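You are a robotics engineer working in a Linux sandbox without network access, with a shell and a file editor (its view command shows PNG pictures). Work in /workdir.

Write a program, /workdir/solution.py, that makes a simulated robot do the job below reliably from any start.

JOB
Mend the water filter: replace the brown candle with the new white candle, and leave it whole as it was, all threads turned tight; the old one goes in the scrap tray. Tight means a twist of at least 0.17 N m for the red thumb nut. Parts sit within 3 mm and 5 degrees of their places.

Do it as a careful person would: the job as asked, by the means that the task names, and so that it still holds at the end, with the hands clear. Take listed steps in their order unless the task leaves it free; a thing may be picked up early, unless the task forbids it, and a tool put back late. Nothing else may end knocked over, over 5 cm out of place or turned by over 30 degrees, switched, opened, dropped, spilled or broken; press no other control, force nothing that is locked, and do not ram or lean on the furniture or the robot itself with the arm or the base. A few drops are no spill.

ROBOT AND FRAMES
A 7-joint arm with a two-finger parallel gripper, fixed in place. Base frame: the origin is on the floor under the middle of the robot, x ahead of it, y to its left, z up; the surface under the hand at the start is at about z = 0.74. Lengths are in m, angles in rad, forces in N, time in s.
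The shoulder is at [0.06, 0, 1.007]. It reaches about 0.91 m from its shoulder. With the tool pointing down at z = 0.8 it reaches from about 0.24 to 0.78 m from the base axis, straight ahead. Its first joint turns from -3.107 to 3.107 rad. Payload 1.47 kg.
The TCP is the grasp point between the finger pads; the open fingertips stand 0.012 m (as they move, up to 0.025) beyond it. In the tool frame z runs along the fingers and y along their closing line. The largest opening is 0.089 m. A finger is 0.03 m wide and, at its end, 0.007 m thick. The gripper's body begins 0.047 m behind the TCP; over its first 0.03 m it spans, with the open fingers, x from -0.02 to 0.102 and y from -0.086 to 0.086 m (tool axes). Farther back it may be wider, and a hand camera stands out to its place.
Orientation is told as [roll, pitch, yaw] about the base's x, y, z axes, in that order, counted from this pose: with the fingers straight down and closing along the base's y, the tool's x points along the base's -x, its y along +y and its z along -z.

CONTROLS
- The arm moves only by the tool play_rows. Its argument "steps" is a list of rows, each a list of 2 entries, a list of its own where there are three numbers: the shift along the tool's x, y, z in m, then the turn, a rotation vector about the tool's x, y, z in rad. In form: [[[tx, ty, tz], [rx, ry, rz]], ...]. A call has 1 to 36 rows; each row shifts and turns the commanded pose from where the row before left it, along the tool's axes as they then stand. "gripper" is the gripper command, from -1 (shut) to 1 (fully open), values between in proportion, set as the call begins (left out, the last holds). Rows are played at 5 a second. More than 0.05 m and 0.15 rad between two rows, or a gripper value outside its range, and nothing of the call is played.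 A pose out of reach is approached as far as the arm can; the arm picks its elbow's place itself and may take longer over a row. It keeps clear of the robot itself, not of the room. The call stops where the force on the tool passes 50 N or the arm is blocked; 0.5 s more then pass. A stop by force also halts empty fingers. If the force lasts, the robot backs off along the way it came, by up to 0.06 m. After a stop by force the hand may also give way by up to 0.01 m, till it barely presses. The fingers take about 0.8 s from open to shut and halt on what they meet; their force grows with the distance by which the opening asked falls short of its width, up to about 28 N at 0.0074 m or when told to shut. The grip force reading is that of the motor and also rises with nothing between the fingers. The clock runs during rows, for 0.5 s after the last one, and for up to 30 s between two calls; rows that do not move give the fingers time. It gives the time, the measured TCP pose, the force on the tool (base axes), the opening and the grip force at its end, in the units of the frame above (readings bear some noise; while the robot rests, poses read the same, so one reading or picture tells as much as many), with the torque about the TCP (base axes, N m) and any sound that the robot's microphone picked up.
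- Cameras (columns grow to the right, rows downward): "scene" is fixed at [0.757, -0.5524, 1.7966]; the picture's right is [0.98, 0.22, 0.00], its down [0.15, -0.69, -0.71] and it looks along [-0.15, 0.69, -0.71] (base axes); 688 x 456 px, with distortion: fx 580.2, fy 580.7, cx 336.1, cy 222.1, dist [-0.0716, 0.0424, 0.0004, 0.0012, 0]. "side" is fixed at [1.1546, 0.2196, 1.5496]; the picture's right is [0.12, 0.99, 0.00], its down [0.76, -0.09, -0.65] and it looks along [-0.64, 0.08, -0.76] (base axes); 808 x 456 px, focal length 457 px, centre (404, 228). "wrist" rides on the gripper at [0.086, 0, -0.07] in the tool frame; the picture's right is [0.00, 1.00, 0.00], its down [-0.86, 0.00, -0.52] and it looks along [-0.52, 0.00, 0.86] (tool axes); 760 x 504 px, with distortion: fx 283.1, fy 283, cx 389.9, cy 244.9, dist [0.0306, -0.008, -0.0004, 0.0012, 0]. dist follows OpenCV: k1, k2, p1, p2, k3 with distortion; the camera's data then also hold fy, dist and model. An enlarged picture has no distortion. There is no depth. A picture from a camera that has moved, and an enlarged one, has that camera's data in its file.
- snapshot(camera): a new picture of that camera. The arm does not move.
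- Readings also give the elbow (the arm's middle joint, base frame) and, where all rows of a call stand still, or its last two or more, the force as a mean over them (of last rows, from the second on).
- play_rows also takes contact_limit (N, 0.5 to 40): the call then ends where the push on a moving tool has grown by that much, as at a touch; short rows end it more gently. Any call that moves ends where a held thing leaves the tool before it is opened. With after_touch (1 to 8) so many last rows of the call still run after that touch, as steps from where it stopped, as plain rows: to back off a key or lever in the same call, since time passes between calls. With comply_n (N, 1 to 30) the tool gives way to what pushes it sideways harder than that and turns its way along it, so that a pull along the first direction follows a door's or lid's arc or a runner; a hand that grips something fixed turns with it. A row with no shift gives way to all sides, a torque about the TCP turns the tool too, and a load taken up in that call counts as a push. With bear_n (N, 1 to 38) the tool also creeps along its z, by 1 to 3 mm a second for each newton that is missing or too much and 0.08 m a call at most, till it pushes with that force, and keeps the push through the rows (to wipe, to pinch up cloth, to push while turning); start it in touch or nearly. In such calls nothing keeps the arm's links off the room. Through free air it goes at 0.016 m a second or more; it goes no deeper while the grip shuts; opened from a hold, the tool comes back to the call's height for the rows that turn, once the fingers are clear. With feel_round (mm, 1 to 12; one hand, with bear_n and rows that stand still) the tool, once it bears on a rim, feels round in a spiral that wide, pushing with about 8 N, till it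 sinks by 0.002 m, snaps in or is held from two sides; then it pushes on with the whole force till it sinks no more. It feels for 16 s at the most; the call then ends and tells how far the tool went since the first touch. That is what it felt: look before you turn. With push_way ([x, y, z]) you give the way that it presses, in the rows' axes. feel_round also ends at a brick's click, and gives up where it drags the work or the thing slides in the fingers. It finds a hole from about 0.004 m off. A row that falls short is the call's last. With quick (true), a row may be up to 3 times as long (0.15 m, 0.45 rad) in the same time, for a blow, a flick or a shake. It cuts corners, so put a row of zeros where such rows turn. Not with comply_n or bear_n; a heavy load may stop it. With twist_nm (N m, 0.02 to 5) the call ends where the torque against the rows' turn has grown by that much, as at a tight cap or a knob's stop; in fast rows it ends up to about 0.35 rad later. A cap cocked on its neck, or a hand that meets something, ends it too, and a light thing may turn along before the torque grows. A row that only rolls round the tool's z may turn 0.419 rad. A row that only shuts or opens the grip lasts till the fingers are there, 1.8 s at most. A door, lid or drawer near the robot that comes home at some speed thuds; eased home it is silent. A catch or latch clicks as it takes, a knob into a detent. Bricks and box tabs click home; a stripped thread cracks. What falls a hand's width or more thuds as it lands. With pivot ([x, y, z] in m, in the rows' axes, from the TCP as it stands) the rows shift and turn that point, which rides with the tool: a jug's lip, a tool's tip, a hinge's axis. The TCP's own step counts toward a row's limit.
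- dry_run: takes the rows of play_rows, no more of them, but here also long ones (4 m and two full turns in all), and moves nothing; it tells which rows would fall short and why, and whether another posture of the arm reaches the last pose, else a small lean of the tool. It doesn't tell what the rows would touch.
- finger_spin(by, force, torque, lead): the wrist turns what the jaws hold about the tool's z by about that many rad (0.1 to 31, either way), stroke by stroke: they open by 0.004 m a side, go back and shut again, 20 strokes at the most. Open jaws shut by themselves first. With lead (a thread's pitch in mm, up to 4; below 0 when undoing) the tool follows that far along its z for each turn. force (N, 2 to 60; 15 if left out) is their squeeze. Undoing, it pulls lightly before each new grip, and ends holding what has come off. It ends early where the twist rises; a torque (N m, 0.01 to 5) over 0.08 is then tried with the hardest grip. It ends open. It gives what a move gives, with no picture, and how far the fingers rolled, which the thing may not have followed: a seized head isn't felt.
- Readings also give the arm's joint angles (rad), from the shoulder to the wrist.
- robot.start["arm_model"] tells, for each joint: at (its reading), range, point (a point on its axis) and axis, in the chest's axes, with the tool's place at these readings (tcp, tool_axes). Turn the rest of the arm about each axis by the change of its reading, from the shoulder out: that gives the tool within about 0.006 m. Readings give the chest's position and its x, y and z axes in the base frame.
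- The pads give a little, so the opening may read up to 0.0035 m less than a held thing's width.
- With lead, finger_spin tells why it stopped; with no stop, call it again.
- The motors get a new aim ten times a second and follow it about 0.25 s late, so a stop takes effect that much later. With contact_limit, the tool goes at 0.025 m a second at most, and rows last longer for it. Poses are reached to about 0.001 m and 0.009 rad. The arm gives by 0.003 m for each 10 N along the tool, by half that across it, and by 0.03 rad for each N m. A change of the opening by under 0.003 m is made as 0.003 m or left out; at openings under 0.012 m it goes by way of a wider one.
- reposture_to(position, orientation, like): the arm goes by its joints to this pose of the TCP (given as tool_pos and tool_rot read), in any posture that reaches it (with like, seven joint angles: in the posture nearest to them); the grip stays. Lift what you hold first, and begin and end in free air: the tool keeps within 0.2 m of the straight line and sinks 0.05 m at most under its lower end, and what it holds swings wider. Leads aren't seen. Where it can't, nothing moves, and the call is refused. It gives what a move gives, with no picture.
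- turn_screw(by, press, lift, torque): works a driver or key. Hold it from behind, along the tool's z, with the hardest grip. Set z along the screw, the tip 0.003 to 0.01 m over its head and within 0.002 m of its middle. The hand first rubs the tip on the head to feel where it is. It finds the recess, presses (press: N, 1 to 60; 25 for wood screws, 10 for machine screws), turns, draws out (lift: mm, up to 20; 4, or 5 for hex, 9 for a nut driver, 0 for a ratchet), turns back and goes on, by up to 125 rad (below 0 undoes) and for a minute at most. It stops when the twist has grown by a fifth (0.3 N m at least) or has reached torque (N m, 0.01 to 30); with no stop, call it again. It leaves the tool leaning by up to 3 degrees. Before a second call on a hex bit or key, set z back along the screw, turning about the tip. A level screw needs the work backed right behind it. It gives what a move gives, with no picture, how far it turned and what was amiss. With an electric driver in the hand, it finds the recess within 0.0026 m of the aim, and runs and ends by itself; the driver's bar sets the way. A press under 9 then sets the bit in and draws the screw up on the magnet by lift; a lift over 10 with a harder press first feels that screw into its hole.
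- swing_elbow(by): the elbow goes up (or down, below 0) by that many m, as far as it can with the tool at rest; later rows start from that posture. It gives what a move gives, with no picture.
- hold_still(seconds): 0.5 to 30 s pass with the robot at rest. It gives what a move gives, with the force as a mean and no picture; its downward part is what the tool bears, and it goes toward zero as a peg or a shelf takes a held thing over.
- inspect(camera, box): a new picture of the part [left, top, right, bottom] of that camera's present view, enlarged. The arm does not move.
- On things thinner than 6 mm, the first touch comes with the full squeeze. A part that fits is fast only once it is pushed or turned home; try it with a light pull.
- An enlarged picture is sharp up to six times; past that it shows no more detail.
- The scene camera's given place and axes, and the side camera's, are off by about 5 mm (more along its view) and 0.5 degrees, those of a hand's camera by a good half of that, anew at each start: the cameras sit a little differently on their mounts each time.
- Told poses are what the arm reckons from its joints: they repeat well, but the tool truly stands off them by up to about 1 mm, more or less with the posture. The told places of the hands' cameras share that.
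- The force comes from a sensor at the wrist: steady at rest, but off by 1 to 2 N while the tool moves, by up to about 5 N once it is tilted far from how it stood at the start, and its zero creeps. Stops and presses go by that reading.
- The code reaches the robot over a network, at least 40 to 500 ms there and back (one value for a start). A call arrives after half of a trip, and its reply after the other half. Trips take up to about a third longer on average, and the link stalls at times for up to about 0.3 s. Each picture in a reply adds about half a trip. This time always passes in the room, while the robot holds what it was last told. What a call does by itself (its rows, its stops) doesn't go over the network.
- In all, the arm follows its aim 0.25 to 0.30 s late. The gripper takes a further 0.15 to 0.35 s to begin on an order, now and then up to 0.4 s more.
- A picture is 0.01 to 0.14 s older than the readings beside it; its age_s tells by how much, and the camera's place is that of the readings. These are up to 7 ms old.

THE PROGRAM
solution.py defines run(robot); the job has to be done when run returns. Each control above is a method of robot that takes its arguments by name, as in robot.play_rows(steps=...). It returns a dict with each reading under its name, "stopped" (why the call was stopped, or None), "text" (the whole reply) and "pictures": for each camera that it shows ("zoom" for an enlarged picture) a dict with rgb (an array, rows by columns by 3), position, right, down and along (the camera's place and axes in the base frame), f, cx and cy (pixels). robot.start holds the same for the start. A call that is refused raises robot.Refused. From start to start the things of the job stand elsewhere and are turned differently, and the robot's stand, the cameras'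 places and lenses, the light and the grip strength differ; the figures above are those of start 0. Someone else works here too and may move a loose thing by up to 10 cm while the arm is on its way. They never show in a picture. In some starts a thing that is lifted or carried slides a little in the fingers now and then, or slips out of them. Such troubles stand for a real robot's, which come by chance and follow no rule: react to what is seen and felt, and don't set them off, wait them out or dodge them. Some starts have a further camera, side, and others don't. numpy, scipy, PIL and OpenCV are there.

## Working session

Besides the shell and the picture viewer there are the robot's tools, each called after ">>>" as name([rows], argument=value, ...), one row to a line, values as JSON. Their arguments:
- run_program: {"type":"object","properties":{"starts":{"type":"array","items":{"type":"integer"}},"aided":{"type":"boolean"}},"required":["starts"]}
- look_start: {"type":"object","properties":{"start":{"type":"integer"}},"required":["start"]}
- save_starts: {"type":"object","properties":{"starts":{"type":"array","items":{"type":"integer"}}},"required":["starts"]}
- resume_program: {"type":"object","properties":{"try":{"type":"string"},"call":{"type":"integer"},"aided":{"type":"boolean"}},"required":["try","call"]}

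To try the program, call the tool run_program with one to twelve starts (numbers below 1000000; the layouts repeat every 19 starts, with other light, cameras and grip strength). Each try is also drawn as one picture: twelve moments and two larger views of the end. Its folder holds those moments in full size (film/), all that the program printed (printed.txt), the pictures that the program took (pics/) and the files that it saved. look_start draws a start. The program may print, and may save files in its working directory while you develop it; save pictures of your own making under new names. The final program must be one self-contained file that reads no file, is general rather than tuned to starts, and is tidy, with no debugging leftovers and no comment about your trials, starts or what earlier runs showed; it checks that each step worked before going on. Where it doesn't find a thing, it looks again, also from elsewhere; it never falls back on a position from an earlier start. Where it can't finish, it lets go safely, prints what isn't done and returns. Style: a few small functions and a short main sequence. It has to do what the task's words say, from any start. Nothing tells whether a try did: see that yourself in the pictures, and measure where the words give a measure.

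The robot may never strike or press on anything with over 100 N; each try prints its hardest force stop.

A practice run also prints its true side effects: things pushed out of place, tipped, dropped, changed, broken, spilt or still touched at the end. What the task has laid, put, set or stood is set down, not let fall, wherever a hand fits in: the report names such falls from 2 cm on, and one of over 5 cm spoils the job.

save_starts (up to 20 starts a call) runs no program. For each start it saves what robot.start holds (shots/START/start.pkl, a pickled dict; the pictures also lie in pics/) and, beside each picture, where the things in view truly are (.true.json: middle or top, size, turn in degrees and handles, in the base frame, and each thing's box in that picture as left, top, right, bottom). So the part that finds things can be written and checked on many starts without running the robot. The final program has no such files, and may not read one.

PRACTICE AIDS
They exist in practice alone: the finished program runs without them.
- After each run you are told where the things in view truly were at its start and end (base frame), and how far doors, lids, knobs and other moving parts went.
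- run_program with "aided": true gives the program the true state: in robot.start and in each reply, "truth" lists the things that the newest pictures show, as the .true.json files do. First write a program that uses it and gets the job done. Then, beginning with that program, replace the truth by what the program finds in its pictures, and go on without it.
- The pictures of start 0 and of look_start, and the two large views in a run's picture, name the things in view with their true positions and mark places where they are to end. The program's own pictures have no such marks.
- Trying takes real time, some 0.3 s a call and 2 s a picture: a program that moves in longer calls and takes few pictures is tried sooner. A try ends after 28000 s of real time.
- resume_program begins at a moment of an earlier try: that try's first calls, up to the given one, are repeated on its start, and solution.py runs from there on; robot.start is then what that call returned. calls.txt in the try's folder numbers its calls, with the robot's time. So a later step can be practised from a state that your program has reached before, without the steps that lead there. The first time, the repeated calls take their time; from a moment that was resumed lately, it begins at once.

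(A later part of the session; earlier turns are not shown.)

```bash
cd /workdir; cat src/a_shapes.py src/b_sight.py
```

```text
"""Mend the water filter: swap its brown candle for the white one.

Every part is a few coloured convex solids. Their outlines are fitted to the pictures to find the
parts, to see how they sit in the fingers and to check each step.
"""
from contextlib import suppress
from functools import partial
from itertools import chain, combinations, islice, product
from operator import itemgetter

import cv2
import numpy as np
from numpy.linalg import inv, norm
from scipy.spatial import ConvexHull
from scipy.spatial.transform import Rotation

TABLE = 0.74
SHOULDER = np.array([0.06, 0, 1.007])
UP = np.array([0, 0, 1.0])
YAWS = np.arange(24) * np.pi / 12


class Mishap(Exception):
    """A move went wrong; the step can be tried again."""


class Stuck(Exception):
    """A step can't be done."""


# ---------------------------------------------------------------- frames and shapes

def frame(xyz=(0, 0, 0), yaw=0.0, pitch=0.0, roll=0.0):
    pose = np.eye(4)
    pose[:3, :3] = Rotation.from_euler('xyz', [roll, pitch, yaw]).as_matrix()
    pose[:3, 3] = xyz
    return pose


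NOWHERE = frame(-UP)


def moved(pose, shift, turn=(0, 0, 0)):
    """The pose shifted, and turned about its origin, in the axes that it is given in."""
    out = pose.copy()
    out[:3, :3] = cv2.Rodrigues(np.asarray(turn, float))[0] @ pose[:3, :3]
    out[:3, 3] += shift
    return out


def apply(pose, points):
    return np.asarray(points) @ pose[:3, :3].T + pose[:3, 3]


def wrap(angle, period=2 * np.pi):
    return (angle + period / 2) % period - period / 2


def heading(vector):
    return np.arctan2(vector[1], vector[0])


def tilt(pose):
    return np.arccos(np.clip(pose[2, 2], -1, 1))


class Solid:
    """A convex body; traced if its outline shows as the end of its colour, hollow if it hides nothing."""

    def __init__(self, colour, points, traced=True, hollow=False):
        self.colour, self.points, self.traced, self.hollow = colour, np.array(points, float), traced, hollow
        self.planes = np.unique(ConvexHull(self.points).equations.round(7), axis=0)
        self.inside = np.concatenate([share * self.points + (1 - share) * self.points.mean(0) for share in (0.3, 0.7)])

    def at(self, pose, traced=True):
        return Solid(self.colour, apply(pose, self.points), self.traced and traced, self.hollow)

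    def crossed(self, eye, targets):
        """How far along the way from eye to each target the body begins; inf if it is missed."""
        rate = (targets - eye) @ self.planes[:, :3].T + 1e-12
        share = -(self.planes[:, :3] @ eye + self.planes[:, 3]) / rate
        enter = np.where(rate < 0, share, 0).max(1)
        return np.where(enter < np.where(rate > 0, share, np.inf).min(1), enter, np.inf)


def lathe(colour, profile, **kind):
    turn = np.linspace(0, 2 * np.pi, 32 if kind.get('traced', True) else 12, endpoint=False)
    return Solid(colour, [(r * np.cos(a), r * np.sin(a), z) for r, z in profile for a in turn], **kind)


def rod(colour, radius, low, high, **kind):
    return lathe(colour, [(radius, low), (radius, high)], **kind)


def block(colour, xs, ys, zs, **kind):
    return Solid(colour, list(product(xs, ys, zs)), **kind)


def traced(solids):
    return [solid for solid in solids if solid.traced]


def corners(solids):
    return np.concatenate([solid.points for solid in solids])


def middle(solids):
    return (corners(solids).min(0) + corners(solids).max(0)) / 2


def lowest(pose, solids):
    return apply(pose, corners(solids))[:, 2].min()


def settled(pose, solids):
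    """The pose in which a thing that is let go comes to stand or lie."""
    axis = np.cross(pose[:3, 2], UP)
    level = moved(pose, 0, wrap(tilt(pose), np.pi / 2) * axis / (norm(axis) + 1e-9))
    return moved(level, (lowest(pose, solids) - lowest(level, solids)) * UP)


class Part:
    """A piece of the filter. Its frame has the origin in the middle of its foot.

    seat: its place on the base. entry: how far above that it first meets its peg or studs.
    width: what the fingers span. hold: the heights at which they take it, standing and lying.
    depth: how far beyond the TCP that point is held. room: the radius it needs on the table.
    rests: the ways in which it can stand or lie.
    """

    def __init__(self, solids, seat, entry, width, hold, depth, room, rests):
        self.solids, self.seat, self.entry, self.rests = solids, frame(seat), entry, rests
        self.width, self.hold, self.depth, self.room = width, hold, depth, room


STUD, PLATE, FILTER_TOP = 0.046, 0.03, 0.148
THREAD, LEAD = 0.0063, 0.001 / (2 * np.pi)
NUTS = ('left nut', 'right nut')
ON_FOOT, ON_SIDE, ON_HEAD = (frame(roll=roll) for roll in (0, np.pi / 2, np.pi))


def all_round(*turns):
    return [frame(yaw=yaw) @ turn for turn in turns for yaw in YAWS]


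def thumb_nut(x):
    solids = [rod('red', 0.0117, 0.004, 0.015), rod('brass', 0.00485, 0.015, 0.0152), rod('red', 0.0079, 0, 0.004)]
    return Part(solids, (x, 0, 0.133), 0.015, 0.024, (0.009, 0.0095), 0.018, 0.05,
                [ON_FOOT, ON_HEAD, *all_round(ON_SIDE)])


def candle(colour):
    body = [(0.018, 0.0083), (0.018, 0.0706), (0.017, 0.074), (0.0134, 0.078), (0.004, 0.08)]
    solids = [rod('blue', 0.0183, 0, 0.0083), lathe(colour, body)]
    return Part(solids, (0, 0, PLATE), 0.023, 0.036, (0.061, 0.05), 0.014, 0.07, [ON_FOOT, *all_round(ON_SIDE)])


def housing():
    solids = [block('blue', (-0.06, 0.06), (-0.0139, 0.0139), (0.0917, 0.103)),
              rod('glass', 0.028, 0, 0.0917, traced=False, hollow=True)]
    rests = all_round(ON_FOOT, ON_SIDE @ frame(yaw=0.14), ON_SIDE @ frame(yaw=-0.14), frame(pitch=1.24))
    return Part(solids, (0, 0, PLATE), 0.027, 0.056, (0.074, 0.05), 0.015, 0.08, rests)


PARTS = {'left nut': thumb_nut(-STUD), 'right nut': thumb_nut(STUD), 'housing': housing(),
         'brown candle': candle('brown'), 'white candle': candle('white')}
SHAPES = {name: part.solids for name, part in PARTS.items()}
SHAPES['tray'] = [block('black', (-0.055, 0.055), (-0.06, 0.06), (0, 0.021), hollow=True)]
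SHAPES['base'] = [
    rod('blue', 0.0333, PLATE, PLATE + 0.009, hollow=True),
    rod('brass', 0.0033, 0.05, 0.069).at(frame((0, 0, 0.021), roll=-np.pi / 2)),
    block('white', (-0.072, 0.072), (-0.051, 0.051), (0, PLATE), traced=False),
    rod('steel', 0.003, 0, 0.03, traced=False).at(frame((0, -0.05, 0.02), roll=np.pi / 2)),
    *(rod('steel', 0.0035, PLATE, FILTER_TOP, traced=False).at(frame((x, 0, 0))) for x in (-STUD, STUD))]


def fingertip(opening):
    """How far the fingers end beyond the TCP."""
    return np.interp(opening, [0.03, 0.056, 0.075, 0.089], [0.0245, 0.021, 0.017, 0.012])


def hand_shape(opening):
    """Fingers, body, wrist, motor and camera, in the hand's frame: z up the hand, the camera at -x."""
    tip, inner = -fingertip(opening), opening / 2 - 0.0005
    side = [(inner, tip), (inner + 0.009, tip), (inner + 0.018, tip + 0.012), (inner, 0.047),
            (inner + 0.045, 0.047)]
    fingers = [Solid('hand', [(x, sign * y, z) for x in (-0.0155, 0.0155) for y, z in side])
               for sign in (-1, 1)]
    return fingers + [block('hand', (-0.021, 0.021), (-0.065, 0.065), (0.047, 0.15)),
                      block('hand', (-0.055, 0.055), (-0.055, 0.055), (0.15, 0.3)),
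                      block('hand', (0.02, 0.052), (-0.025, 0.025), (0.08, 0.15)),
                      block('hand', (-0.102, -0.06), (-0.016, 0.016), (0.047, 0.1))]


# ---------------------------------------------------------------- pictures

def ramp(values, low, high):
    return np.clip((values - low) / (high - low), 0, 1)


def grey_gains(rgb):
    """The channel gains that turn the table, the bluest of the pale things in view, plain grey."""
    pixels = rgb.reshape(-1, 3) + 1.0
    pale = pixels[(pixels.min(1) > 100) & (pixels.max(1) < 1.4 * pixels.min(1))]
    warmth = np.log(pale[:, 0] / pale[:, 2])
    table = np.median(pale[warmth < np.percentile(warmth, 10) + 0.04], axis=0)
    return table[1] / table


def colour_maps(rgb):
    """How much each pixel is of each colour, from 0 to 1."""
    r, g, b = cv2.split(cv2.GaussianBlur(rgb, (0, 0), 0.6))
    warmth, hue = (r - b) / (r + 15), (g - b) / np.maximum(r - b, 1)
    strong, grey = ramp(warmth, 0.3, 0.55), ramp(abs(warmth), 0.075, 0.045) * ramp(g, 70, 100)
    streaks = np.hypot(*np.gradient(np.log(cv2.GaussianBlur(g, (0, 0), 1.4) + 10)))
    return {
        'red': ramp((r - g) / (r + 15), 0.1, 0.36) * ramp(hue, 0.26, 0.14),
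        'brown': strong * ramp(hue, 0.14, 0.24) * ramp(hue, 0.56, 0.46),
        'brass': strong * ramp(hue, 0.42, 0.58),
        'blue': np.maximum(ramp((b - r) / (b + 40), 0.17, 0.36), ramp(b - r, 15, 32) * ramp(b, 85, 110)),
        'white': ramp(warmth, 0.02, 0.085) * ramp(warmth, 0.4, 0.28) * ramp(g, 40, 70),
        'black': ramp(g, 85, 52) * ramp(abs(r - b) / (g + 30), 0.25, 0.15),
        'glass': cv2.blur(grey * ramp(streaks, 0.004, 0.012), (9, 9)),
        'table': grey,
    }


def camera_pose(picture):
    pose = frame(picture['position'])
    axes = np.column_stack([picture['right'], picture['down'], picture['along']])
    pose[:3, :3] = Rotation.from_matrix(axes).as_matrix()
    return pose


class View:
    """A picture, its camera, and the solids that ride with the camera and stand in its way."""

    def __init__(self, picture, gains, mount=np.eye(4), hand=()):
        self.camera, self.hand = camera_pose(picture) @ mount, list(hand)
        self.focal = np.array([picture['f'], picture.get('fy') or picture['f']])
        self.centre = np.array([picture['cx'], picture['cy']])
        self.dist = np.zeros(5) if picture.get('dist') is None else np.array(picture['dist'], float)
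        self.rgb = np.float32(picture['rgb']) * np.float32(gains)
        self.size = np.array(self.rgb.shape[1::-1])
        self.maps = colour_maps(self.rgb)

    def project(self, points, camera=None):
        """The pixels of the points, and the size of a pixel at each, in m."""
        camera = self.camera if camera is None else camera
        local = (np.atleast_2d(points) - camera[:3, 3]) @ camera[:3, :3]
        depth = np.maximum(local[:, 2], 1e-3)
        x, y = np.clip(local[:, :2].T / depth, -1.8, 1.8)
        k1, k2, p1, p2, k3 = self.dist
        r2 = np.minimum(x * x + y * y, 3)
        bulge = 1 + r2 * (k1 + r2 * (k2 + r2 * k3))
        flat = np.column_stack([x * bulge + 2 * p1 * x * y + p2 * (r2 + 2 * x * x),
                                y * bulge + 2 * p2 * x * y + p1 * (r2 + 2 * y * y)])
        return flat * self.focal + self.centre, depth / self.focal[0]

    def at_height(self, pixel, z):
        """The point at height z that a pixel shows."""
        flat = ((np.array(pixel, float) - self.centre) / self.focal).reshape(1, 1, 2)
        ray = self.camera[:3, :3] @ np.append(cv2.undistortPoints(flat, np.eye(3), self.dist), 1)
        return self.camera[:3, 3] + ray * (z - self.camera[2, 3]) / min(ray[2], -1e-3)

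    def sight(self, points, others):
        """Which points lie in the picture and behind no other solid, and the colour that each lies on."""
        pixels = self.project(points)[0]
        nearest, colours = np.full(len(pixels), np.inf), np.full(len(pixels), None)
        for solid, pose in [*others, *self.hand]:
            if not solid.hollow:
                back = inv(pose)
                begins = solid.crossed(apply(back, self.camera[:3, 3]), apply(back, points))
                colours[begins < nearest] = solid.colour
                nearest = np.minimum(nearest, begins)
        return ((pixels > 2) & (pixels < self.size - 3)).all(1) & (nearest > 0.996), colours

    def sample(self, image, pixels):
        return cv2.remap(image, np.float32(pixels), None, cv2.INTER_LINEAR, borderMode=cv2.BORDER_REPLICATE)

    def blobs(self, colour, least=12):
        """The middles and areas, in pixels, of the patches of a colour."""
        _, _, stats, middles = cv2.connectedComponentsWithStats(np.uint8(self.maps[colour] > 0.5))
        return [(pixel, area) for pixel, area in zip(middles[1:], stats[1:, cv2.CC_STAT_AREA]) if area >= least]

    def cover(self, solids, pose):
        """A quick measure of how well the insides of the solids have their colours."""
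        return sum(self.sample(self.maps[solid.colour], self.project(apply(pose, solid.inside))[0][None]).mean()
                   for solid in solids if solid.traced or solid.colour == 'glass')

    def outline(self, solid, pose, count=64):
        """Points round a solid's outline, in its own frame, and the outward normals in the picture."""
        pixels = self.project(apply(pose, solid.points))[0]
        start = cv2.convexHull(np.float32(pixels), returnPoints=False).ravel()
        end = np.roll(start, -1)
        side = pixels[end] - pixels[start]
        length = norm(side, axis=1) + 1e-9
        run = np.cumsum(length)
        along = (np.arange(count) + 0.5) / count * run[-1]
        k = np.searchsorted(run, along)
        share = ((run[k] - along) / length[k])[:, None]
        points = solid.points[start[k]] * share + solid.points[end[k]] * (1 - share)
        return points, side[k, ::-1] * [1, -1] / length[k, None]

    def edges(self, colour, pixels, normals, span, alike):
        """How far along each normal the colour ends, in pixels within span, and whether it does.

        Where the ground is of a like colour, a step in brightness counts as its end.
        """
        ticks, pace = np.arange(-20, 21), max(span / 16, 0.5)
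        lines = pixels[:, None] + normals[:, None] * (ticks * pace)[:, None]
        width = 4 if pace < 1 else 2
        shade, rgb = self.sample(self.maps[colour], lines), self.sample(self.rgb, lines)

        def mean(values, inner, outer):
            kernel = np.float32([[inner] * width + [0] + [outer] * width]) / width
            return cv2.filter2D(values, -1, kernel, borderType=cv2.BORDER_REPLICATE)
        step = mean(shade, 1, 0) * ramp(abs(mean(np.log(rgb[..., 1] + 10), 1, -1)), 0, 0.12)
        drop = np.maximum(mean(shade, 1, -1), 0.8 * step * alike[:, None])
        best = (drop * np.exp(-(ticks * pace / span) ** 2 / 2)).argmax(1)
        weight = ((np.gradient(rgb, axis=1) ** 2).sum(2) + 1e-6) * (abs(ticks - ticks[best, None]) <= width)
        return (weight @ ticks) / weight.sum(1) * pace, drop[np.arange(len(best)), best] > 0.35

    def matches(self, solids, pose, others, reach):
        """For each solid in sight: outline points, normals, edge pixels, and which have an edge."""
        for solid in traced(solids):
            points, normals = self.outline(solid, pose)
            rest = [*others, *((other, pose) for other in solids if other is not solid)]
            seen, ground = self.sight(apply(pose, points), rest)
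            seen &= self.sight(apply(pose, 0.94 * points + 0.06 * solid.points.mean(0)), rest)[0]
            pixels, scale = self.project(apply(pose, points))
            if seen.sum() >= 6 and min(cv2.minAreaRect(np.float32(pixels))[1]) * scale.mean() > 0.003:
                points, normals, pixels = points[seen], normals[seen], pixels[seen]
                offset, found = self.edges(solid.colour, pixels, normals, max(reach / scale.mean(), 2.5),
                                           ground[seen] == solid.colour)
                yield points, normals, pixels + normals * offset[:, None], found


FINE = (0.012, 0.012, 0.008, 0.005, 0.003, 0.002, 0.0015, 0.0015)
COARSE = (0.016, 0.01, 0.005)
FLAT = (0.01, 0.01, 0, 0, 0, 0.2)
RESTING = (0.01, 0.01, 0.002, 0, 0, 0.2)
FREE = (0.01, 0.01, 0.004, 0.15, 0.15, 0.3)
PEGGED = (0.0003, 0.0003, 0.005, 0, 0, 0.005)
SCORE = itemgetter(0)


def fit(views, solids, pose, slack, others=(), axes=np.eye(4), mount_slack=(0,) * 6, reaches=FINE):
    """Move the pose till the outlines of the solids lie on the edges in the pictures.

    slack tells how far it may shift along and turn about the given axes, mount_slack the same for
    the camera on its mount. Gives the share of the outlines that fits, the pose and the mount.
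    """
    slack = np.array([*slack, *mount_slack], float)
    told, local = [view.camera for view in views], inv(axes) @ pose

    def state(x):
        steps = (x * slack).reshape(4, 3)
        return axes @ moved(local, *steps[:2]), moved(np.eye(4), *steps[2:])

    def misfit(x, pairs):
        pose, mount = state(x)
        gaps = []
        for view, camera, points, normals, goal, _ in pairs:
            pixels, scale = view.project(apply(pose, points), camera @ mount)
            gaps.append(((pixels - goal) * normals).sum(1) * scale / np.hypot(0.0002, 0.6 * scale))
        return np.concatenate(gaps)

    x, free, score = np.zeros(12), np.flatnonzero(slack), 0.0
    for reach in reaches:
        pose, mount = state(x)
        for view, camera in zip(views, told):
            view.camera = camera @ mount
        pairs = [(view, camera, *match) for view, camera in zip(views, told)
                 for match in view.matches(solids, pose, others, reach)]
        if not pairs:
            return 0.0, pose, mount
        found, gap = np.concatenate([pair[-1] for pair in pairs]), misfit(x, pairs)
        slope = np.column_stack([misfit(x + 0.01 * np.eye(12)[k], pairs) - gap for k in free]) / 0.01
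        step = np.zeros(len(free))
        for _ in range(4):
            weight = 0.1 * found / (1 + ((gap + slope @ step) * 0.0008 / reach) ** 2)
            step = -np.linalg.solve(slope.T * weight @ slope + np.eye(len(free)), slope.T * weight @ gap + x[free])
        x[free] += step
        score = (found & (abs(gap + slope @ step) < 3)).sum() / (len(found) + 10)
    return score, *state(x)


def best_fit(views, solids, guesses, slack, others=(), axes=np.eye(4)):
    """The best score and pose that any of the guesses leads to."""
    rough = [fit(views, solids, guess, slack, others, axes, reaches=COARSE)[:2] for guess in guesses]
    fine = []
    for _, pose in sorted(rough, key=SCORE, reverse=True):
        if sum(abs(tilt(pose) - tilt(other)) < 0.4 for _, other in fine) < 6:
            fine.append(fit(views, solids, pose, slack, others, axes, reaches=FINE[2:])[:2])
    return max(fine, key=lambda found: found[0] + 0.2 * sum(view.cover(solids, found[1]) for view in views),
               default=(0.0, NOWHERE))
```

```bash
cd /workdir; cat src/c_arm.py src/d_bench.py
```

```text
# ---------------------------------------------------------------- arm

TOOL_AXES = np.array([-1, 1, -1])
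STILL = [[0, 0, 0], [0, 0, 0]]


def mid_yaw(xyz):
    """The hand's yaw at the middle of the wrist's range; its camera then points away from the robot."""
    return heading(np.asarray(xyz) - SHOULDER) - np.pi


def angles(pose):
    """Yaw, pitch and roll of a pose of the hand, the yaw counted within the wrist's range."""
    roll, pitch, yaw = Rotation.from_matrix(pose[:3, :3]).as_euler('xyz')
    return np.array([mid_yaw(pose[:3, 3]) + wrap(yaw - mid_yaw(pose[:3, 3])), pitch, roll])


def wrist_turn(pose):
    return abs(angles(pose)[0] - mid_yaw(pose[:3, 3]))


def facing(xyz, yaw):
    """An upright pose of the hand, as near to this yaw as the wrist can turn."""
    return frame(xyz, np.clip(yaw, mid_yaw(xyz) - 2.8, mid_yaw(xyz) + 2.8))


def overreach(pose):
    """By how much the wrist would have to stand farther from the shoulder than it can."""
    wrist = apply(pose, (0, 0, 0.247)) - SHOULDER
    return max(0.0, np.hypot(norm(wrist[:2]) - 0.076, wrist[2]) - 0.64)


def inward(xyz):
    """The level direction from a point toward the robot."""
    return frame(yaw=mid_yaw(xyz))[:3, 0]


def drawn_in(pose, fits):
    """The pose, moved toward the robot till it fits."""
    while not fits(pose) and norm((pose[:3, 3] - SHOULDER)[:2]) > 0.3:
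        pose = moved(pose, 0.004 * inward(pose[:3, 3]))
    return pose


def within_reach(pose):
    return drawn_in(pose, lambda pose: not overreach(pose))


class Arm:
    """Moves the hand. Its poses are those of the TCP, with z up the hand and the camera at -x."""

    def __init__(self, robot):
        self.robot, self.reading, self.width = robot, robot.start, None

    @property
    def pose(self):
        return frame(self.reading['tool_pos'], *self.reading['tool_rot'][::-1])

    @property
    def twist(self):
        return self.reading['wrist_torque'][2]

    @property
    def tangled(self):
        """Whether the joints have wandered far from their plain posture."""
        joints = self.reading['joint angles']
        return abs(joints[0]) > 2.4 or abs(joints[4]) > 1.2 or joints[5] < 0.3

    def play(self, rows, **options):
        """Play rows; true if all were played."""
        for k in range(0, len(rows), 36):
            self.reading = self.robot.play_rows(steps=rows[k:k + 36], **options)
            if self.width and (self.reading['opening'] < self.width - 0.008
                               or 'left the tool' in str(self.reading['stopped'])):
                self.width = None
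                raise Mishap('it slipped in the fingers')
            if self.reading['stopped']:
                return False
        return True

    def rows_to(self, goal, pace=0.04, turn=0.14):
        start = self.pose
        first, shift, swing = angles(start), goal[:3, 3] - start[:3, 3], angles(goal) - angles(start)
        count = int(max(norm(shift) / pace, norm(swing) / turn)) + 1
        path = [frame(start[:3, 3] + shift * s, *(first + swing * s)) for s in np.linspace(0, 1, count + 1)]
        steps = [inv(a) @ b for a, b in zip(path, path[1:])]
        return [[(TOOL_AXES * step[:3, 3]).tolist(),
                 (TOOL_AXES * Rotation.from_matrix(step[:3, :3]).as_rotvec()).tolist()] for step in steps]

    def can_reach(self, goal):
        return 'would fall short' not in self.robot.dry_run(steps=self.rows_to(goal, 0.1, 0.3))

    def expect(self, goal):
        if norm((self.pose - goal)[:3, 3]) > 0.006:
            raise Mishap('the arm fell short')

    def go(self, goal, pace=0.04, exact=False):
        """Move through free air."""
        for _ in range(3 if exact else 1):
            error = inv(goal) @ self.pose
            if norm(error[:3, 3]) < 0.0003 and norm(error[:3, :3] - np.eye(3)) < 0.004:
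                return
            if not self.play(self.rows_to(goal, pace) + [STILL]):
                raise Mishap(f'the arm was stopped: {self.reading["stopped"]}')
        if exact:
            self.expect(goal)

    def touch(self, goal, pace=0.005, force=4):
        """Move gently; true if something was met on the way."""
        if not self.play(self.rows_to(goal, pace), contact_limit=force):
            return True
        self.expect(goal)
        return False

    def spin(self, angle, rise=0.0, pace=0.41, **options):
        """Turn about the hand's axis, anticlockwise from above; true if nothing stopped it."""
        count = int(abs(angle) / pace) + 1
        return self.play([[[0, 0, -rise / count], [0, 0, -angle / count]]] * count, **options)

    def open(self, width=0.089):
        self.width = None
        self.play([STILL], gripper=float(min(2 * width / 0.089 - 1, 1)))

    def shut(self, width):
        """Grip a thing of this width."""
        self.play([STILL], gripper=-1)
        if abs(self.reading['opening'] - width) > 0.005:
            raise Mishap('the fingers did not close on it')
        self.width = width

    def still_holds(self):
        """Let the fingers settle, and tell whether anything is between them."""
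        self.width = None
        self.play([STILL] * 5)
        self.width = self.reading['opening'] if self.reading['opening'] > 0.01 else None
        return bool(self.width)

    def unwind(self, goal):
        """Go to the pose in the plain posture: the elbow up and the wrist within its range."""
        yaw, out = angles(goal)[0], mid_yaw(goal[:3, 3]) + np.pi
        with suppress(self.robot.Refused):
            self.reading = self.robot.reposture_to(
                position=goal[:3, 3].tolist(), orientation=[0, 0, float(wrap(yaw))],
                like=[float(out), 0, 0, 1.8, 0, 1.4, float(out - yaw - np.pi)])


# ---------------------------------------------------------------- what stands where

CELL = 0.004
GRID = np.dstack(np.meshgrid(np.arange(-0.1, 1.1, CELL), np.arange(-0.8, 0.9, CELL), [TABLE]))
OUT = norm((GRID - SHOULDER)[..., :2], axis=2)
UNSEEN, BARE, TALL, OTHER = range(4)


def cells(points):
    """The column and row of the table's grid under each point."""
    index = np.round((np.atleast_2d(points)[:, :2] - GRID[0, 0, :2]) / CELL).astype(np.int32)
    return np.clip(index, 0, np.int32(GRID.shape[1::-1]) - 1)


def under(grid, points):
    return grid[tuple(cells(points).T[::-1])]


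def inset(mask):
    """How far inside the mask each cell lies, in m."""
    return cv2.distanceTransform(np.uint8(mask), cv2.DIST_L2, 5) * CELL


class Bench:
    """The poses of the things as last seen, and a map of the rest of the table."""

    def __init__(self):
        self.poses = {}
        self.ground = np.full(GRID.shape[:2], UNSEEN, np.uint8)

    def seat(self, name):
        return self.poses['base'] @ PARTS[name].seat

    def over(self, name, point, half):
        """Whether the point lies within a rectangle round the middle of a thing."""
        return name in self.poses and (abs(apply(inv(self.poses[name]), point)[:2]) < half).all()

    def middle(self, name, pose=None):
        return apply(self.poses[name] if pose is None else pose, middle(SHAPES[name]))

    def above_seat(self, name):
        """How far straight above its place on the base a part stands; inf if it is elsewhere."""
        offset = inv(self.seat(name)) @ self.poses[name]
        return offset[2, 3] if norm(offset[:2, 3]) < 0.003 and tilt(offset) < 0.09 else np.inf

    def riders(self, name):
        """The parts that move with a thing."""
        return [part for part in PARTS if name == 'base' and part in self.poses and self.above_seat(part) < 0.012]

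    def solids(self, name):
        """A thing's solids, with those of its riders, in its own frame."""
        return SHAPES[name] + [solid.at(inv(self.poses[name]) @ self.poses[part], 'candle' not in part)
                               for part in self.riders(name) for solid in SHAPES[part]]

    def others(self, name=None):
        """All solids but those of this thing and its riders, each with its pose."""
        own = [name, *self.riders(name)]
        return [(solid, pose) for other, pose in self.poses.items() if other not in own for solid in SHAPES[other]]

    def put(self, name, pose):
        for part in self.riders(name):
            self.poses[part] = pose @ inv(self.poses[name]) @ self.poses[part]
        self.poses[name] = pose

    def chart(self, view):
        """Note which of the table near the camera is bare, and where pale things stand up from it."""
        near = norm(GRID[..., :2] - view.camera[:2, 3], axis=2) < 0.45
        near[near] = view.sight(GRID[near], [])[0]
        near = inset(near) > 0.02
        near[near] = view.sight(GRID[near], self.others())[0]
        pixels = view.project(GRID[near])[0].round().astype(int).T[::-1]
        bare = cv2.blur(view.maps['table'], (5, 5))[tuple(pixels)] > 0.5
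        self.ground[near] = np.where(bare, BARE, np.where(view.rgb[..., 0][tuple(pixels)] > 80, TALL, OTHER))

    def heights(self, but=None):
        """The height of the known things over the table's grid."""
        heights = np.full(GRID.shape[:2], TABLE, np.float32)
        placed = [apply(pose, solid.points) for solid, pose in self.others(but)]
        for points in sorted(placed, key=lambda points: points[:, 2].max()):
            cv2.fillConvexPoly(heights, cv2.convexHull(cells(points)), float(points[:, 2].max()))
        return heights

    def crowding(self, name, opening):
        """A function that tells how badly the hand, at a pose, crowds things other than this one."""
        share = np.linspace(0, 1, 11)[:, None]
        hand = np.concatenate([a + share * (b - a) for solid in hand_shape(opening)
                               for a, b in combinations(solid.points, 2)])
        known = self.heights(name)
        layers = [(10, known), (2, cv2.dilate(known, np.ones((3, 3)))), (0.5, cv2.dilate(known, np.ones((9, 9)))),
                  (1, TABLE + np.minimum(3 * inset(self.ground == TALL), 0.3))]

        def cost(pose):
            points = apply(pose, hand)
            return sum(weight * max(0, (under(layer, points) - points[:, 2]).max()) for weight, layer in layers)
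        return cost

    def patches(self, kind):
        """How deep each cell lies in an unknown thing of this kind, with any print on it filled in."""
        filled = cv2.morphologyEx(np.uint8(self.ground == kind), cv2.MORPH_CLOSE, np.ones((7, 7)))
        return inset(filled & (self.heights() < TABLE + 0.001))

    def headroom(self):
        """How far each cell is from anything so large that it may stand higher than the filter."""
        return inset((self.patches(TALL) < 0.055) | (OUT < 0.35)) - 0.055

    def brink(self):
        """How far each cell is from the table's edge."""
        return inset(self.patches(OTHER) < 0.055) - 0.055

    def room(self, but=None):
        """How far each cell is from the nearest thing or edge."""
        return inset((cv2.medianBlur(self.ground, 5) == BARE) & (self.heights(but) < TABLE + 0.001))

    def free_spots(self, name, elbow_room=0.0):
        """Bare spots for a part, the best first: roomy, near the filter and far from the table's edge."""
        lack = PARTS[name].room - self.room(name)
        cost = (norm(GRID - self.poses['base'][:3, 3], axis=2)
                + 15 * np.maximum(lack, 0) + 5 * np.maximum(lack + elbow_room, 0)
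                + 2 * np.maximum(0.11 - self.headroom(), 0) + 2 * np.maximum(0.16 - self.brink(), 0))
        if name in NUTS and 'housing' in self.riders('base'):
            cost += sum(0.5 * (norm(GRID - kept, axis=2) < 0.1) for kept in self.free_spots('housing')[:1])
        good = (lack < 0.018) & (OUT > 0.32) & (OUT < 0.62)
        return list(GRID[good][cost[good].argsort()[:400:10]])

    def guesses(self, name, view):
        """For each patch of one of a thing's colours: poses, standing or fallen, that would explain it."""
        solids = self.solids(name)
        turns = PARTS[name].rests if name in PARTS else all_round(ON_FOOT)
        likely = (self.patches(TALL) < 0.04) & (inset(self.ground != BARE) < 0.09) | (name == 'base')
        keys = solids[:1] if name in NUTS else traced(solids)
        for solid, floor in product(keys, (TABLE, TABLE + PLATE) if name in PARTS else (TABLE,)):
            alike = [(other, pose) for other, pose in self.others(name) if other.colour == solid.colour]
            size = np.prod(np.sort(np.ptp(solid.points, axis=0))[1:])
            rests = [moved(turn, (floor - lowest(turn, solids)) * UP) for turn in turns]
            centres = [apply(rest, middle([solid])) for rest in rests]
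            for pixel, area in view.blobs(solid.colour):
                point = view.at_height(pixel, centres[0][2])
                if (0.08 < area * view.project(point)[1][0] ** 2 / size < 2.5
                        and 0.2 < norm(point - SHOULDER) < 0.95 and under(likely, point)[0]
                        and (floor == TABLE or self.over('base', point, (0.08, 0.06)))
                        and not view.sight([point], alike)[1][0]):
                    poses = [moved(rest, view.at_height(pixel, centre[2]) - centre)
                             for rest, centre in zip(rests, centres)]
                    yield sorted(poses, key=lambda pose: -view.cover(solids, pose))

    def locate(self, name, view):
        """Search a picture for a thing; gives the best score and pose."""
        guesses = [pose for group in self.guesses(name, view) for pose in group[:4]]
        return best_fit([view], self.solids(name), guesses, FLAT, self.others(name))

    def pinpoint(self, name, views, clue):
        """The same in views from two sides, near a likely pose; a part may also be stuck above that."""
        solids, others = self.solids(name), self.others(name)
        guesses = [pose for view in views for group in self.guesses(name, view) for pose in group[:26]
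                   if norm(self.middle(name, pose) - self.middle(name, clue)) < 0.06]
        if name not in PARTS:
            return best_fit(views, solids, guesses, FLAT, others)
        raised = [moved(self.seat(name), rise * UP) for rise in (0, 0.012, 0.025)]
        score, askew = best_fit(views, solids, guesses + raised, FREE, others)
        score, pose = max((score - 0.06, askew), best_fit(views, solids, guesses, RESTING, others),
                          best_fit(views, solids, raised, PEGGED, others), key=SCORE)
        gap = lowest(pose, solids) - TABLE
        return score, moved(pose, -gap * (gap < 0.004) * UP)
```

```bash
cd /workdir; cat src/e_job.py
```

```text
# ---------------------------------------------------------------- looking and travelling

HIGH = 1.06                     # above all that stands on the table
CRUISE = TABLE + FILTER_TOP + 0.017


class Scout:
    """Carries the hand about and keeps the bench up to date."""

    def __init__(self, robot):
        self.robot, self.arm, self.bench = robot, Arm(robot), Bench()
        self.lens = View(robot.start['pictures']['wrist'], (1, 1, 1))
        self.perch = inv(self.arm.pose) @ self.lens.camera
        self.gains, self.mount = None, np.eye(4)
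        self.held, self.grip, self.failed = None, None, []

    def hang(self):
        """How far the hand, with what it holds, can reach below the TCP."""
        load = apply(self.grip, corners(SHAPES[self.held])) if self.held else np.zeros((1, 3))
        return max(0.03, norm(load, axis=1).max())

    def above(self, pose, level=CRUISE):
        return within_reach(moved(pose, max(0, level + self.hang() - pose[2, 3]) * UP))

    def aloof(self, pose):
        """A pose near this one where the hand can turn without meeting anything tall."""
        headroom = self.bench.headroom()
        clear = drawn_in(pose, lambda pose: pose[2, 3] > HIGH or under(headroom, pose[:3, 3])[0] > 0.11)
        return clear if norm(clear - pose) < 0.16 else self.above(pose, HIGH)

    def unwind(self, point):
        self.arm.unwind(self.above(facing(point, self.home_yaw()), HIGH + 0.03))

    def travel(self, goal):
        """Go up, across and down to the goal, clear of the filter and of anything taller."""
        if self.arm.tangled:
            self.arm.go(self.above(self.arm.pose, HIGH + 0.03))
            self.unwind(self.arm.pose[:3, 3])
        up, over = self.above(self.arm.pose), self.above(goal)
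        leave, come = self.aloof(up), self.aloof(over)
        line = np.linspace(leave[:3, 3], come[:3, 3], 20)
        high = line[:, 2].max() > HIGH or under(self.bench.headroom(), line).min() < 0.08
        detour = [self.above(leave, HIGH), self.above(come, HIGH)] if high else []
        for pose in (up, leave, *detour, come, over):
            if norm(pose - self.arm.pose) > 0.01:
                self.arm.go(pose, 0.03 if self.held else 0.04)
        if norm(goal - over) > 0.003 and self.arm.touch(goal, 0.01, 6):
            raise Mishap('the hand met something on its way down')

    def home_yaw(self):
        """The hand's yaw at which the fingers close across the filter's bar."""
        base = self.bench.poses['base']
        return angles(base if wrist_turn(base) < 2.8 else base @ frame(yaw=np.pi))[0]

    def hover(self, point, yaw=None, level=CRUISE):
        self.travel(self.aloof(self.above(facing(point, self.home_yaw() if yaw is None else yaw), level)))

    def picture(self, points=None, load=True, margin=0.12):
        """A view from the wrist camera, enlarged round the points if there are any."""
        hand = self.arm.pose
        if points is None:
            picture = self.robot.snapshot(camera='wrist')['pictures']['wrist']
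        else:
            size = self.lens.size
            pixels = np.clip(self.lens.project(points, hand @ self.perch @ self.mount)[0], 0, size)
            half = size / 2 * np.clip((np.ptp(pixels, axis=0) / size).max() + margin, 0.2, 0.99)
            centre = np.clip((pixels.min(0) + pixels.max(0)) / 2, half, size - 1 - half)
            box = [int(edge) for edge in (*(centre - half), *(centre + half))]
            picture = self.robot.inspect(camera='wrist', box=box)['pictures']['zoom']
        if self.gains is None:
            self.gains = grey_gains(picture['rgb'])
        ahead = [(solid, hand) for solid in hand_shape(self.arm.reading['opening'])[:3]]
        if self.held and load:
            ahead += [(solid, hand @ self.grip) for solid in SHAPES[self.held]]
        return View(picture, self.gains, self.mount, ahead)

    def close_up(self, name, pose, margin=0.12):
        return self.picture(apply(pose, corners(traced(self.bench.solids(name)))), margin=margin)

    def overviews(self, point):
        """Views from high up: round the point, then round the filter, then over the whole table."""
        base = self.bench.poses['base']
        places = [point] + [apply(base, (x, -0.1, 0)) for x in (-0.2, 0.2)] * bool(base[2, 3] > 0)
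        places += [SHOULDER + 0.45 * np.array([np.cos(a), np.sin(a), 0]) for a in (0.5, -0.3, 1.2)]
        for place, flip in product(places, (0, np.pi)):
            self.hover(place, angles(frame(place, self.home_yaw() + flip))[0], HIGH)
            view = self.picture()
            self.bench.chart(view)
            yield view

    def glance(self, name):
        """Look from where the hand is whether a thing is still about where it was, and note its pose."""
        bench, pose = self.bench, self.bench.poses[name]
        slack = FREE if name == 'housing' and tilt(pose) > 0.3 else FLAT
        if name in PARTS and bench.above_seat(name) < 0.03:
            slack = PEGGED
        score, pose, _ = fit([self.close_up(name, pose)], bench.solids(name), pose, slack, bench.others(name))
        if score > 0.5:
            bench.put(name, pose)
        return score > 0.5

    def clues(self, name, point):
        """Where a thing may be: on its seat if it went missing there, else as the overviews suggest."""
        if name in PARTS and norm((self.bench.seat(name)[:3, 3] - point)[:2]) < 0.01:
            yield self.bench.seat(name)
        for view in self.overviews(point):
            score, pose = self.bench.locate(name, view)
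            if score > 0.3:
                yield pose

    def search(self, name, point):
        """Find a thing that went missing near the point, looking at each clue from two sides."""
        for clue in self.clues(name, point):
            near, views = self.bench.middle(name, clue), []
            for turn in (-1, 1):
                self.hover(near, mid_yaw(near) + turn)
                views.append(self.close_up(name, clue, 0.22))
            score, pose = self.bench.pinpoint(name, views, clue)
            if score > 0.56:
                return self.bench.put(name, pose)
        raise Stuck(f'the {name} is nowhere to be seen')

    def find(self, name):
        """Make sure where a thing is."""
        if name in self.bench.riders('base'):
            with suppress(Stuck):
                self.find('base')
        elif name in self.bench.poses:
            self.hover(self.bench.middle(name))
        if name not in self.bench.poses:
            self.search(name, self.arm.pose[:3, 3])
        elif not self.glance(name):
            self.search(name, self.bench.middle(name))

    def calibrate(self, pose):
        """Look at the filter from four sides, which tells both its pose and how the camera is mounted."""
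        views = []
        for turn in (2.3, 0.8, -0.8, -2.3):
            self.hover(pose[:3, 3], mid_yaw(pose[:3, 3]) + turn)
            views.append(self.close_up('base', pose))
        score, pose, mount = fit(views, self.bench.solids('base'), pose, (0.01, 0.01, 0.0005, 0, 0, 0.1),
                                 mount_slack=(0.003,) * 3 + (0.006,) * 3)
        if score > 0.6:
            self.mount = mount
            self.bench.put('base', pose)
        return score > 0.6

    def survey(self):
        """Find the filter, the new candle and the tray, and chart the table round them."""
        bench = self.bench
        bench.poses = {'base': NOWHERE}
        bench.poses.update({name: bench.seat(name) for name in PARTS if name != 'white candle'})
        scene = self.robot.start['pictures']['scene']
        score, pose = bench.locate('base', View(scene, grey_gains(scene['rgb'])))
        if score > 0.3:
            bench.put('base', pose)
        point = apply(pose, (0, -0.08, 0)) if score > 0.3 else self.arm.pose[:3, 3]
        self.unwind(point)
        for view in self.overviews(point):
            score, pose = bench.locate('base', view)
            if score > 0.55 and self.calibrate(pose):
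                break
        else:
            raise Stuck('the filter is nowhere to be seen')
        views = list(islice(self.overviews(apply(bench.poses['base'], (0, -0.08, 0))), 2))
        for name in ('tray', 'white candle'):
            score, pose = max((bench.locate(name, view) for view in views), key=SCORE)
            if score > 0.3:
                bench.put(name, pose)
            self.find(name)


# ---------------------------------------------------------------- handling the parts

STANDOFF = 0.055
SWING = 2.6                     # half a stroke of the wrist
TIGHT = 0.2                     # N m


def backed(pose, distance):
    return moved(pose, distance * pose[:3, 2])


def squared(grip, point):
    """A part's pose in the hand once the fingers, shut at this point of it, have brought its axis between them."""
    between = np.array([1, 0, 1])
    square = moved(grip, 0, np.cross(grip[:3, 2], grip[:3, 2] * between))
    return moved(square, apply(grip, point) * between - apply(square, point))


class Fitter(Scout):
    """Takes the parts off and puts them on."""

    def choose(self, name, options):
        """Of (penalty, hand pose) pairs, the reachable pose with the least penalty, crowding and turning.

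        Poses like those at which something went wrong count as worse.
        """
        yaw = angles(self.arm.pose)[0] if self.held else self.home_yaw()
        crowding = self.bench.crowding(name, PARTS[name].width + 0.02)
        ranked = [(penalty + crowding(pose) + 0.002 * abs(angles(pose)[0] - yaw)
                   + 0.03 * sum(norm(pose - other) < 0.8 for other in self.failed), pose)
                  for penalty, pose in options if wrist_turn(pose) < 2.85 and not overreach(moved(pose, 0.04 * UP))]
        for _, pose in sorted(ranked, key=lambda option: option[0])[:40]:
            if self.arm.can_reach(pose):
                return pose
        raise Stuck(f'the arm does not reach where the {name} is or has to go')

    def grasp(self, name, yaw, pitch=0.0):
        """The hand's pose that holds a part, with the fingertips clear of what it rests on."""
        part, pose = PARTS[name], self.bench.poses[name]
        across = frame(yaw=yaw, pitch=pitch)[:3, 2] @ pose[:3, 2] < 0.75
        hand = backed(frame(apply(pose, part.hold[int(across)] * UP), yaw, pitch), part.depth)
        sunk = max(lowest(pose, part.solids), TABLE) + 0.001 - lowest(hand, hand_shape(part.width))
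        return backed(hand, max(sunk, 0) / np.cos(pitch))

    def grasps(self, name):
        """Ways to take a part. A fallen one is taken leaning toward its top, to be tipped upright."""
        pose = self.bench.poses[name]
        most, least = (-0.35, 0) if name in NUTS else (-0.5, -0.3)
        if tilt(pose) > 2.5:
            ways = [(0, yaw, most) for yaw in YAWS] + [(0.015, yaw, least) for yaw in YAWS]
        elif tilt(pose) > 0.3:
            yaw, slant = heading(-pose[:3, 2]), min(tilt(pose), 1)
            propped = name == 'housing' and abs(pose[2, 0]) > 0.5 * slant
            ways = [(0, yaw + np.pi, slant)] if propped else [(0, yaw, most * slant), (0.015, yaw, least)]
            ways += [(0.05, yaw + np.pi, min(tilt(pose) - np.pi / 2, 0))]
        else:
            yaws = heading(pose[:3, 0]) + YAWS[::12] if name == 'housing' else self.home_yaw() + YAWS
            ways = [(0.4 * pitch ** 2, yaw, pitch) for yaw in yaws for pitch in (0, 0.24, -0.35)]
        return [(penalty, self.grasp(name, yaw, pitch)) for penalty, yaw, pitch in ways]

    def reach_for(self, name, yaw, pitch):
        """Bring the open fingers round a part, after a last look at it."""
        self.arm.open(PARTS[name].width + 0.02)
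        self.travel(within_reach(backed(self.grasp(name, yaw, pitch), STANDOFF)))
        before = self.bench.poses[name]
        if not self.glance(name) or norm(self.bench.poses[name][:3, 3] - before[:3, 3]) > 0.015:
            raise Mishap('it is no longer where it was')
        goal = self.grasp(name, yaw, pitch)
        self.arm.go(within_reach(backed(goal, STANDOFF - 0.005)), exact=True)
        if self.arm.touch(goal):
            raise Mishap('the fingers met something on their way')
        self.arm.go(goal, exact=True)

    def let_go(self, name):
        self.arm.open(PARTS[name].width + 0.02)
        self.arm.go(within_reach(backed(self.arm.pose, STANDOFF)), 0.02)

    def regrips(self, name, way):
        """Grip a nut again and again, with the wrist wound back to turn it off (way 1) or on (-1).

        Each time it gives what the wrist's torque read with the fingers open.
        """
        arm, yaw = self.arm, mid_yaw(self.bench.seat(name)[:3, 3]) - way * SWING
        self.reach_for(name, yaw, 0)
        for _ in range(16):
            zero = arm.twist
            arm.shut(PARTS[name].width)
            yield zero
            arm.open(PARTS[name].width + 0.01)
            arm.spin(yaw - angles(arm.pose)[0])
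            arm.go(self.grasp(name, yaw))
        raise Mishap('it turns without coming to an end')

    def stroke(self, name, way, **limit):
        """Turn the gripped nut through the wrist's range, following its thread; true if it ran freely."""
        height = self.bench.above_seat(name)
        rise = np.clip(height + way * 2 * SWING * LEAD, 0, THREAD) - height
        self.bench.poses[name] = moved(self.bench.seat(name), (height + rise) * UP)
        return self.arm.spin(way * 2 * SWING, rise, **limit)

    def unscrew(self, name):
        """Turn a nut till a light pull lifts it off its stud; gives the hand's pose before that pull."""
        for _ in self.regrips(name, 1):
            self.stroke(name, 1)
            if self.bench.above_seat(name) > THREAD - 0.0002:
                hand = self.arm.pose
                if not self.arm.touch(moved(hand, 0.012 * UP), 0.002, 5):
                    return hand
                self.arm.go(hand)

    def run_down(self, name):
        """Turn a nut on till it bears, and ease it again, so that it does not tip the housing."""
        for _ in self.regrips(name, -1):
            if not self.stroke(name, -1, twist_nm=0.1):
                self.arm.spin(min(0.6, 2.9 - wrap(angles(self.arm.pose)[0] - mid_yaw(self.arm.pose[:3, 3]))))
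                return self.let_go(name)

    def twist_home(self, name):
        """Turn a nut on in small steps till it has borne the twist that makes it tight four times."""
        firm = 0
        for zero in self.regrips(name, -1):
            for _ in range(int(2 * SWING / 0.15)):
                self.arm.play([[[0, 0, 0], [0, 0, 0.15]]])
                firm += self.arm.twist - zero > TIGHT
                if firm == 4:
                    return self.let_go(name)

    def pick(self, name):
        bench, arm = self.bench, self.arm
        if name in NUTS and name in bench.riders('base'):
            hand = self.unscrew(name)
        else:
            self.reach_for(name, *angles(self.choose(name, self.grasps(name)))[:2])
            arm.shut(PARTS[name].width)
            hand = arm.pose
        self.held, self.grip = name, squared(inv(hand) @ bench.poses.pop(name), PARTS[name].hold[0] * UP)
        arm.go(self.above(moved(hand, 0.02 * UP)), 0.012)

    def check_grip(self):
        """See how the held part sits in the fingers now."""
        hand, solids = self.arm.pose, SHAPES[self.held]
        view = self.picture(apply(hand @ self.grip, corners(solids)), load=False)
        guesses = [hand @ frame(-drop * UP, pitch=swing) @ self.grip for drop in (0, 0.012, 0.028) for swing in (0, -0.25, 0.25)]
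        score, pose = best_fit([view], solids, guesses, (0.002, 0.001, 0.005, 0.005, 0.1, 0.03),
                               self.bench.others(), hand)
        if score > 0.35:
            self.grip = inv(hand) @ pose

    def righting(self):
        """The hand's pitch that stands the held part up or, if that is too much, lays it level."""
        needed = wrap(-np.arctan2(self.grip[0, 2], self.grip[2, 2]))
        most = 1.7 if self.held in NUTS else 1.3
        pitch = next(angle for angle in wrap(needed + np.array([0, -1, 1, 2]) * np.pi / 2) if -0.5 < angle < most)
        return min(pitch, 1.08)

    def release(self):
        name, self.held = self.held, None
        self.bench.poses[name] = settled(self.arm.pose @ self.grip, SHAPES[name])
        self.let_go(name)

    def set_down(self, spots, pitches):
        """Lower the held part by touch on the best of the spots, a lying one with its top in easy reach."""
        name, options = self.held, []
        fingers = hand_shape(PARTS[name].width)
        for yaw, pitch in product(angles(self.arm.pose)[0] + YAWS[::2], pitches):
            turn = frame(yaw=yaw, pitch=pitch)
            foot = apply(turn @ self.grip, middle(SHAPES[name]))
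            foot[2] = min(lowest(turn @ self.grip, SHAPES[name]), lowest(turn, fingers) + 0.001)
            awkward = 0.05 * abs((turn @ self.grip)[:3, 2] @ inward(spots[0]) - 0.7) + 0.2 * abs(pitch - pitches[0])
            options += [(awkward + 0.2 * norm(spot - spots[0]), moved(turn, spot - foot)) for spot in spots]
        goal = self.choose(name, options)
        self.travel(moved(goal, 0.035 * UP))
        self.arm.touch(moved(goal, 0.008 * UP))
        self.arm.touch(moved(goal, -min(0.005, lowest(goal, fingers) - spots[0][2]) * UP), 0.002, 3)
        if self.arm.pose[2, 3] > goal[2, 3] + 0.012:
            raise Mishap('it met something above the place where it was to stand')
        self.release()

    def park(self):
        """Set the held part on a bare spot of the table, as upright as the hand can turn it."""
        free_spots = partial(self.bench.free_spots, self.held, 0.06 * (tilt(self.grip) > 0.6))
        for _ in chain(range(3), self.overviews(self.arm.pose[:3, 3])):
            for aim in free_spots()[:1]:
                self.hover(aim, angles(self.arm.pose)[0])
                self.bench.chart(self.picture())
                spots = [spot for spot in free_spots() if norm(spot - aim) < 0.08]
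                if spots:
                    self.check_grip()
                    return self.set_down(spots, [self.righting()])
        raise Stuck('there is no bare spot on the table')

    def scrap(self):
        self.find('tray')
        self.check_grip()
        spot = self.bench.poses['tray'][:3, 3] + 0.004 * UP
        level = min(wrap(-np.arctan2(self.grip[0, 2], self.grip[2, 2]) + np.arange(4) * np.pi / 2), key=abs)
        self.set_down([spot, spot + 0.012 * inward(spot)], level + np.arange(8) * 0.09)

    def seating(self):
        """The hand's pose that puts the held part in its place on the base."""
        seat, pitch = self.bench.seat(self.held), self.righting()
        yaw = self.home_yaw()
        if self.held == 'housing':
            yaw -= wrap(heading((frame(pitch=pitch) @ self.grip)[:3, 0]), np.pi)
        turn = frame(yaw=yaw, pitch=pitch)
        return moved(turn, seat[:3, 3] - (turn @ self.grip)[:3, 3])

    def press_home(self, goal):
        """Lower the held part to the goal, feeling for the way where it lands on a rim; true if it got there."""
        self.arm.touch(moved(goal, -0.004 * UP), 0.002, 5)
        for _ in range(3):
            if self.arm.pose[2, 3] > goal[2, 3] + 0.0035:
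                self.arm.play([STILL] * 30, bear_n=8, feel_round=4)
        return self.arm.pose[2, 3] < goal[2, 3] + 0.0035

    def mount_part(self):
        """Put the held part on its peg or studs; if it won't go on, park it to take it afresh."""
        name, arm = self.held, self.arm
        rest = THREAD * (name in NUTS) * UP
        for _ in range(3):
            self.find('base')
            self.check_grip()
            if tilt(self.grip) > 0.25:
                break
            goal = self.seating()
            self.travel(moved(goal, (PARTS[name].entry + 0.006) * UP))
            if self.press_home(moved(goal, rest)):
                self.release()
                self.bench.poses[name] = moved(self.bench.seat(name), rest)
                return
            arm.go(self.above(arm.pose), 0.012)
        self.park()

    def back_off(self):
        """After a mishap: leave whatever the fingers are at. A part that got away has to be searched for."""
        if self.held and not self.arm.still_holds():
            self.held = None
        if not self.held:
            self.arm.open(max(self.arm.reading['opening'] + 0.012, 0.04))
        self.arm.go(self.above(self.arm.pose), 0.012)

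    def until(self, name, done, action):
        """Look at a part and act on it, again and again, till it is seen to be done."""
        self.failed = []
        for _ in range(10):
            try:
                if not self.held:
                    self.find(name)
                    if done():
                        return
                action()
            except Mishap as mishap:
                print(f'The {name}: {mishap}. Trying again.')
                self.failed.append(self.arm.pose)
                self.back_off()
        raise Stuck(f'the {name} would not go to its place')

    def bring(self, name, done, deliver):
        def action():
            if not self.held:
                self.pick(name)
            deliver()
        self.until(name, done, action)

    def set_aside(self, name):
        def stands_clear():
            pose = self.bench.poses[name]
            return tilt(pose) < 0.2 and not self.bench.over('base', pose[:3, 3], (0.09, 0.07))
        self.bring(name, stands_clear, self.park)

    def throw_out(self, name):
        def in_tray():
            point = self.bench.middle(name)
            return self.bench.over('tray', point, (0.04, 0.045)) and point[2] < TABLE + 0.05
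        self.bring(name, in_tray, self.scrap)

    def put_on(self, name):
        def on_its_seat():
            return self.bench.above_seat(name) < 0.003 + THREAD * (name in NUTS)
        self.bring(name, on_its_seat, lambda: self.park() if tilt(self.grip) > 0.25 else self.mount_part())

    def screw(self, name, how):
        """Turn a nut on in the given way, and see that it is down on the housing then."""
        turned = []
        self.until(name, lambda: turned and self.bench.above_seat(name) < 0.0018, lambda: turned.append(how(name)))

    def finish(self):
        """Look once more at the tray and the filter, and take the hand away."""
        self.throw_out('brown candle')
        self.find('base')
        self.hover(apply(self.bench.poses['base'], (0, -0.12, 0)), level=HIGH)

    def give_up(self):
        """Set down what is held, and take the hand away."""
        def lower_here():
            self.arm.touch(moved(self.arm.pose, (TABLE + 0.025 - self.arm.pose[2, 3]) * UP))
            self.release()
        for step in (self.back_off, self.park, lower_here, self.back_off):
            with suppress(Mishap, Stuck, self.robot.Refused):
                if self.held or step == self.back_off:
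                    step()


def run(robot):
    fitter = Fitter(robot)
    steps = [('find the parts', fitter.survey),
             *((f'take off the {name}', partial(fitter.set_aside, name)) for name in (*NUTS, 'housing')),
             ('put the brown candle in the tray', partial(fitter.throw_out, 'brown candle')),
             *((f'put on the {name}', partial(fitter.put_on, name)) for name in ('white candle', 'housing', *NUTS)),
             *((f'run down the {name}', partial(fitter.screw, name, fitter.run_down)) for name in NUTS),
             *((f'tighten the {name}', partial(fitter.screw, name, fitter.twist_home)) for name in NUTS * 2),
             ('check the filter', fitter.finish)]
    for k, (title, step) in enumerate(steps):
        try:
            step()
        except (Mishap, Stuck, robot.Refused) as trouble:
            print(f'Stopped: {trouble}. Not done: {", ".join(title for title, _ in steps[k:])}.')
            return fitter.give_up()
    print('The filter is mended.')
```

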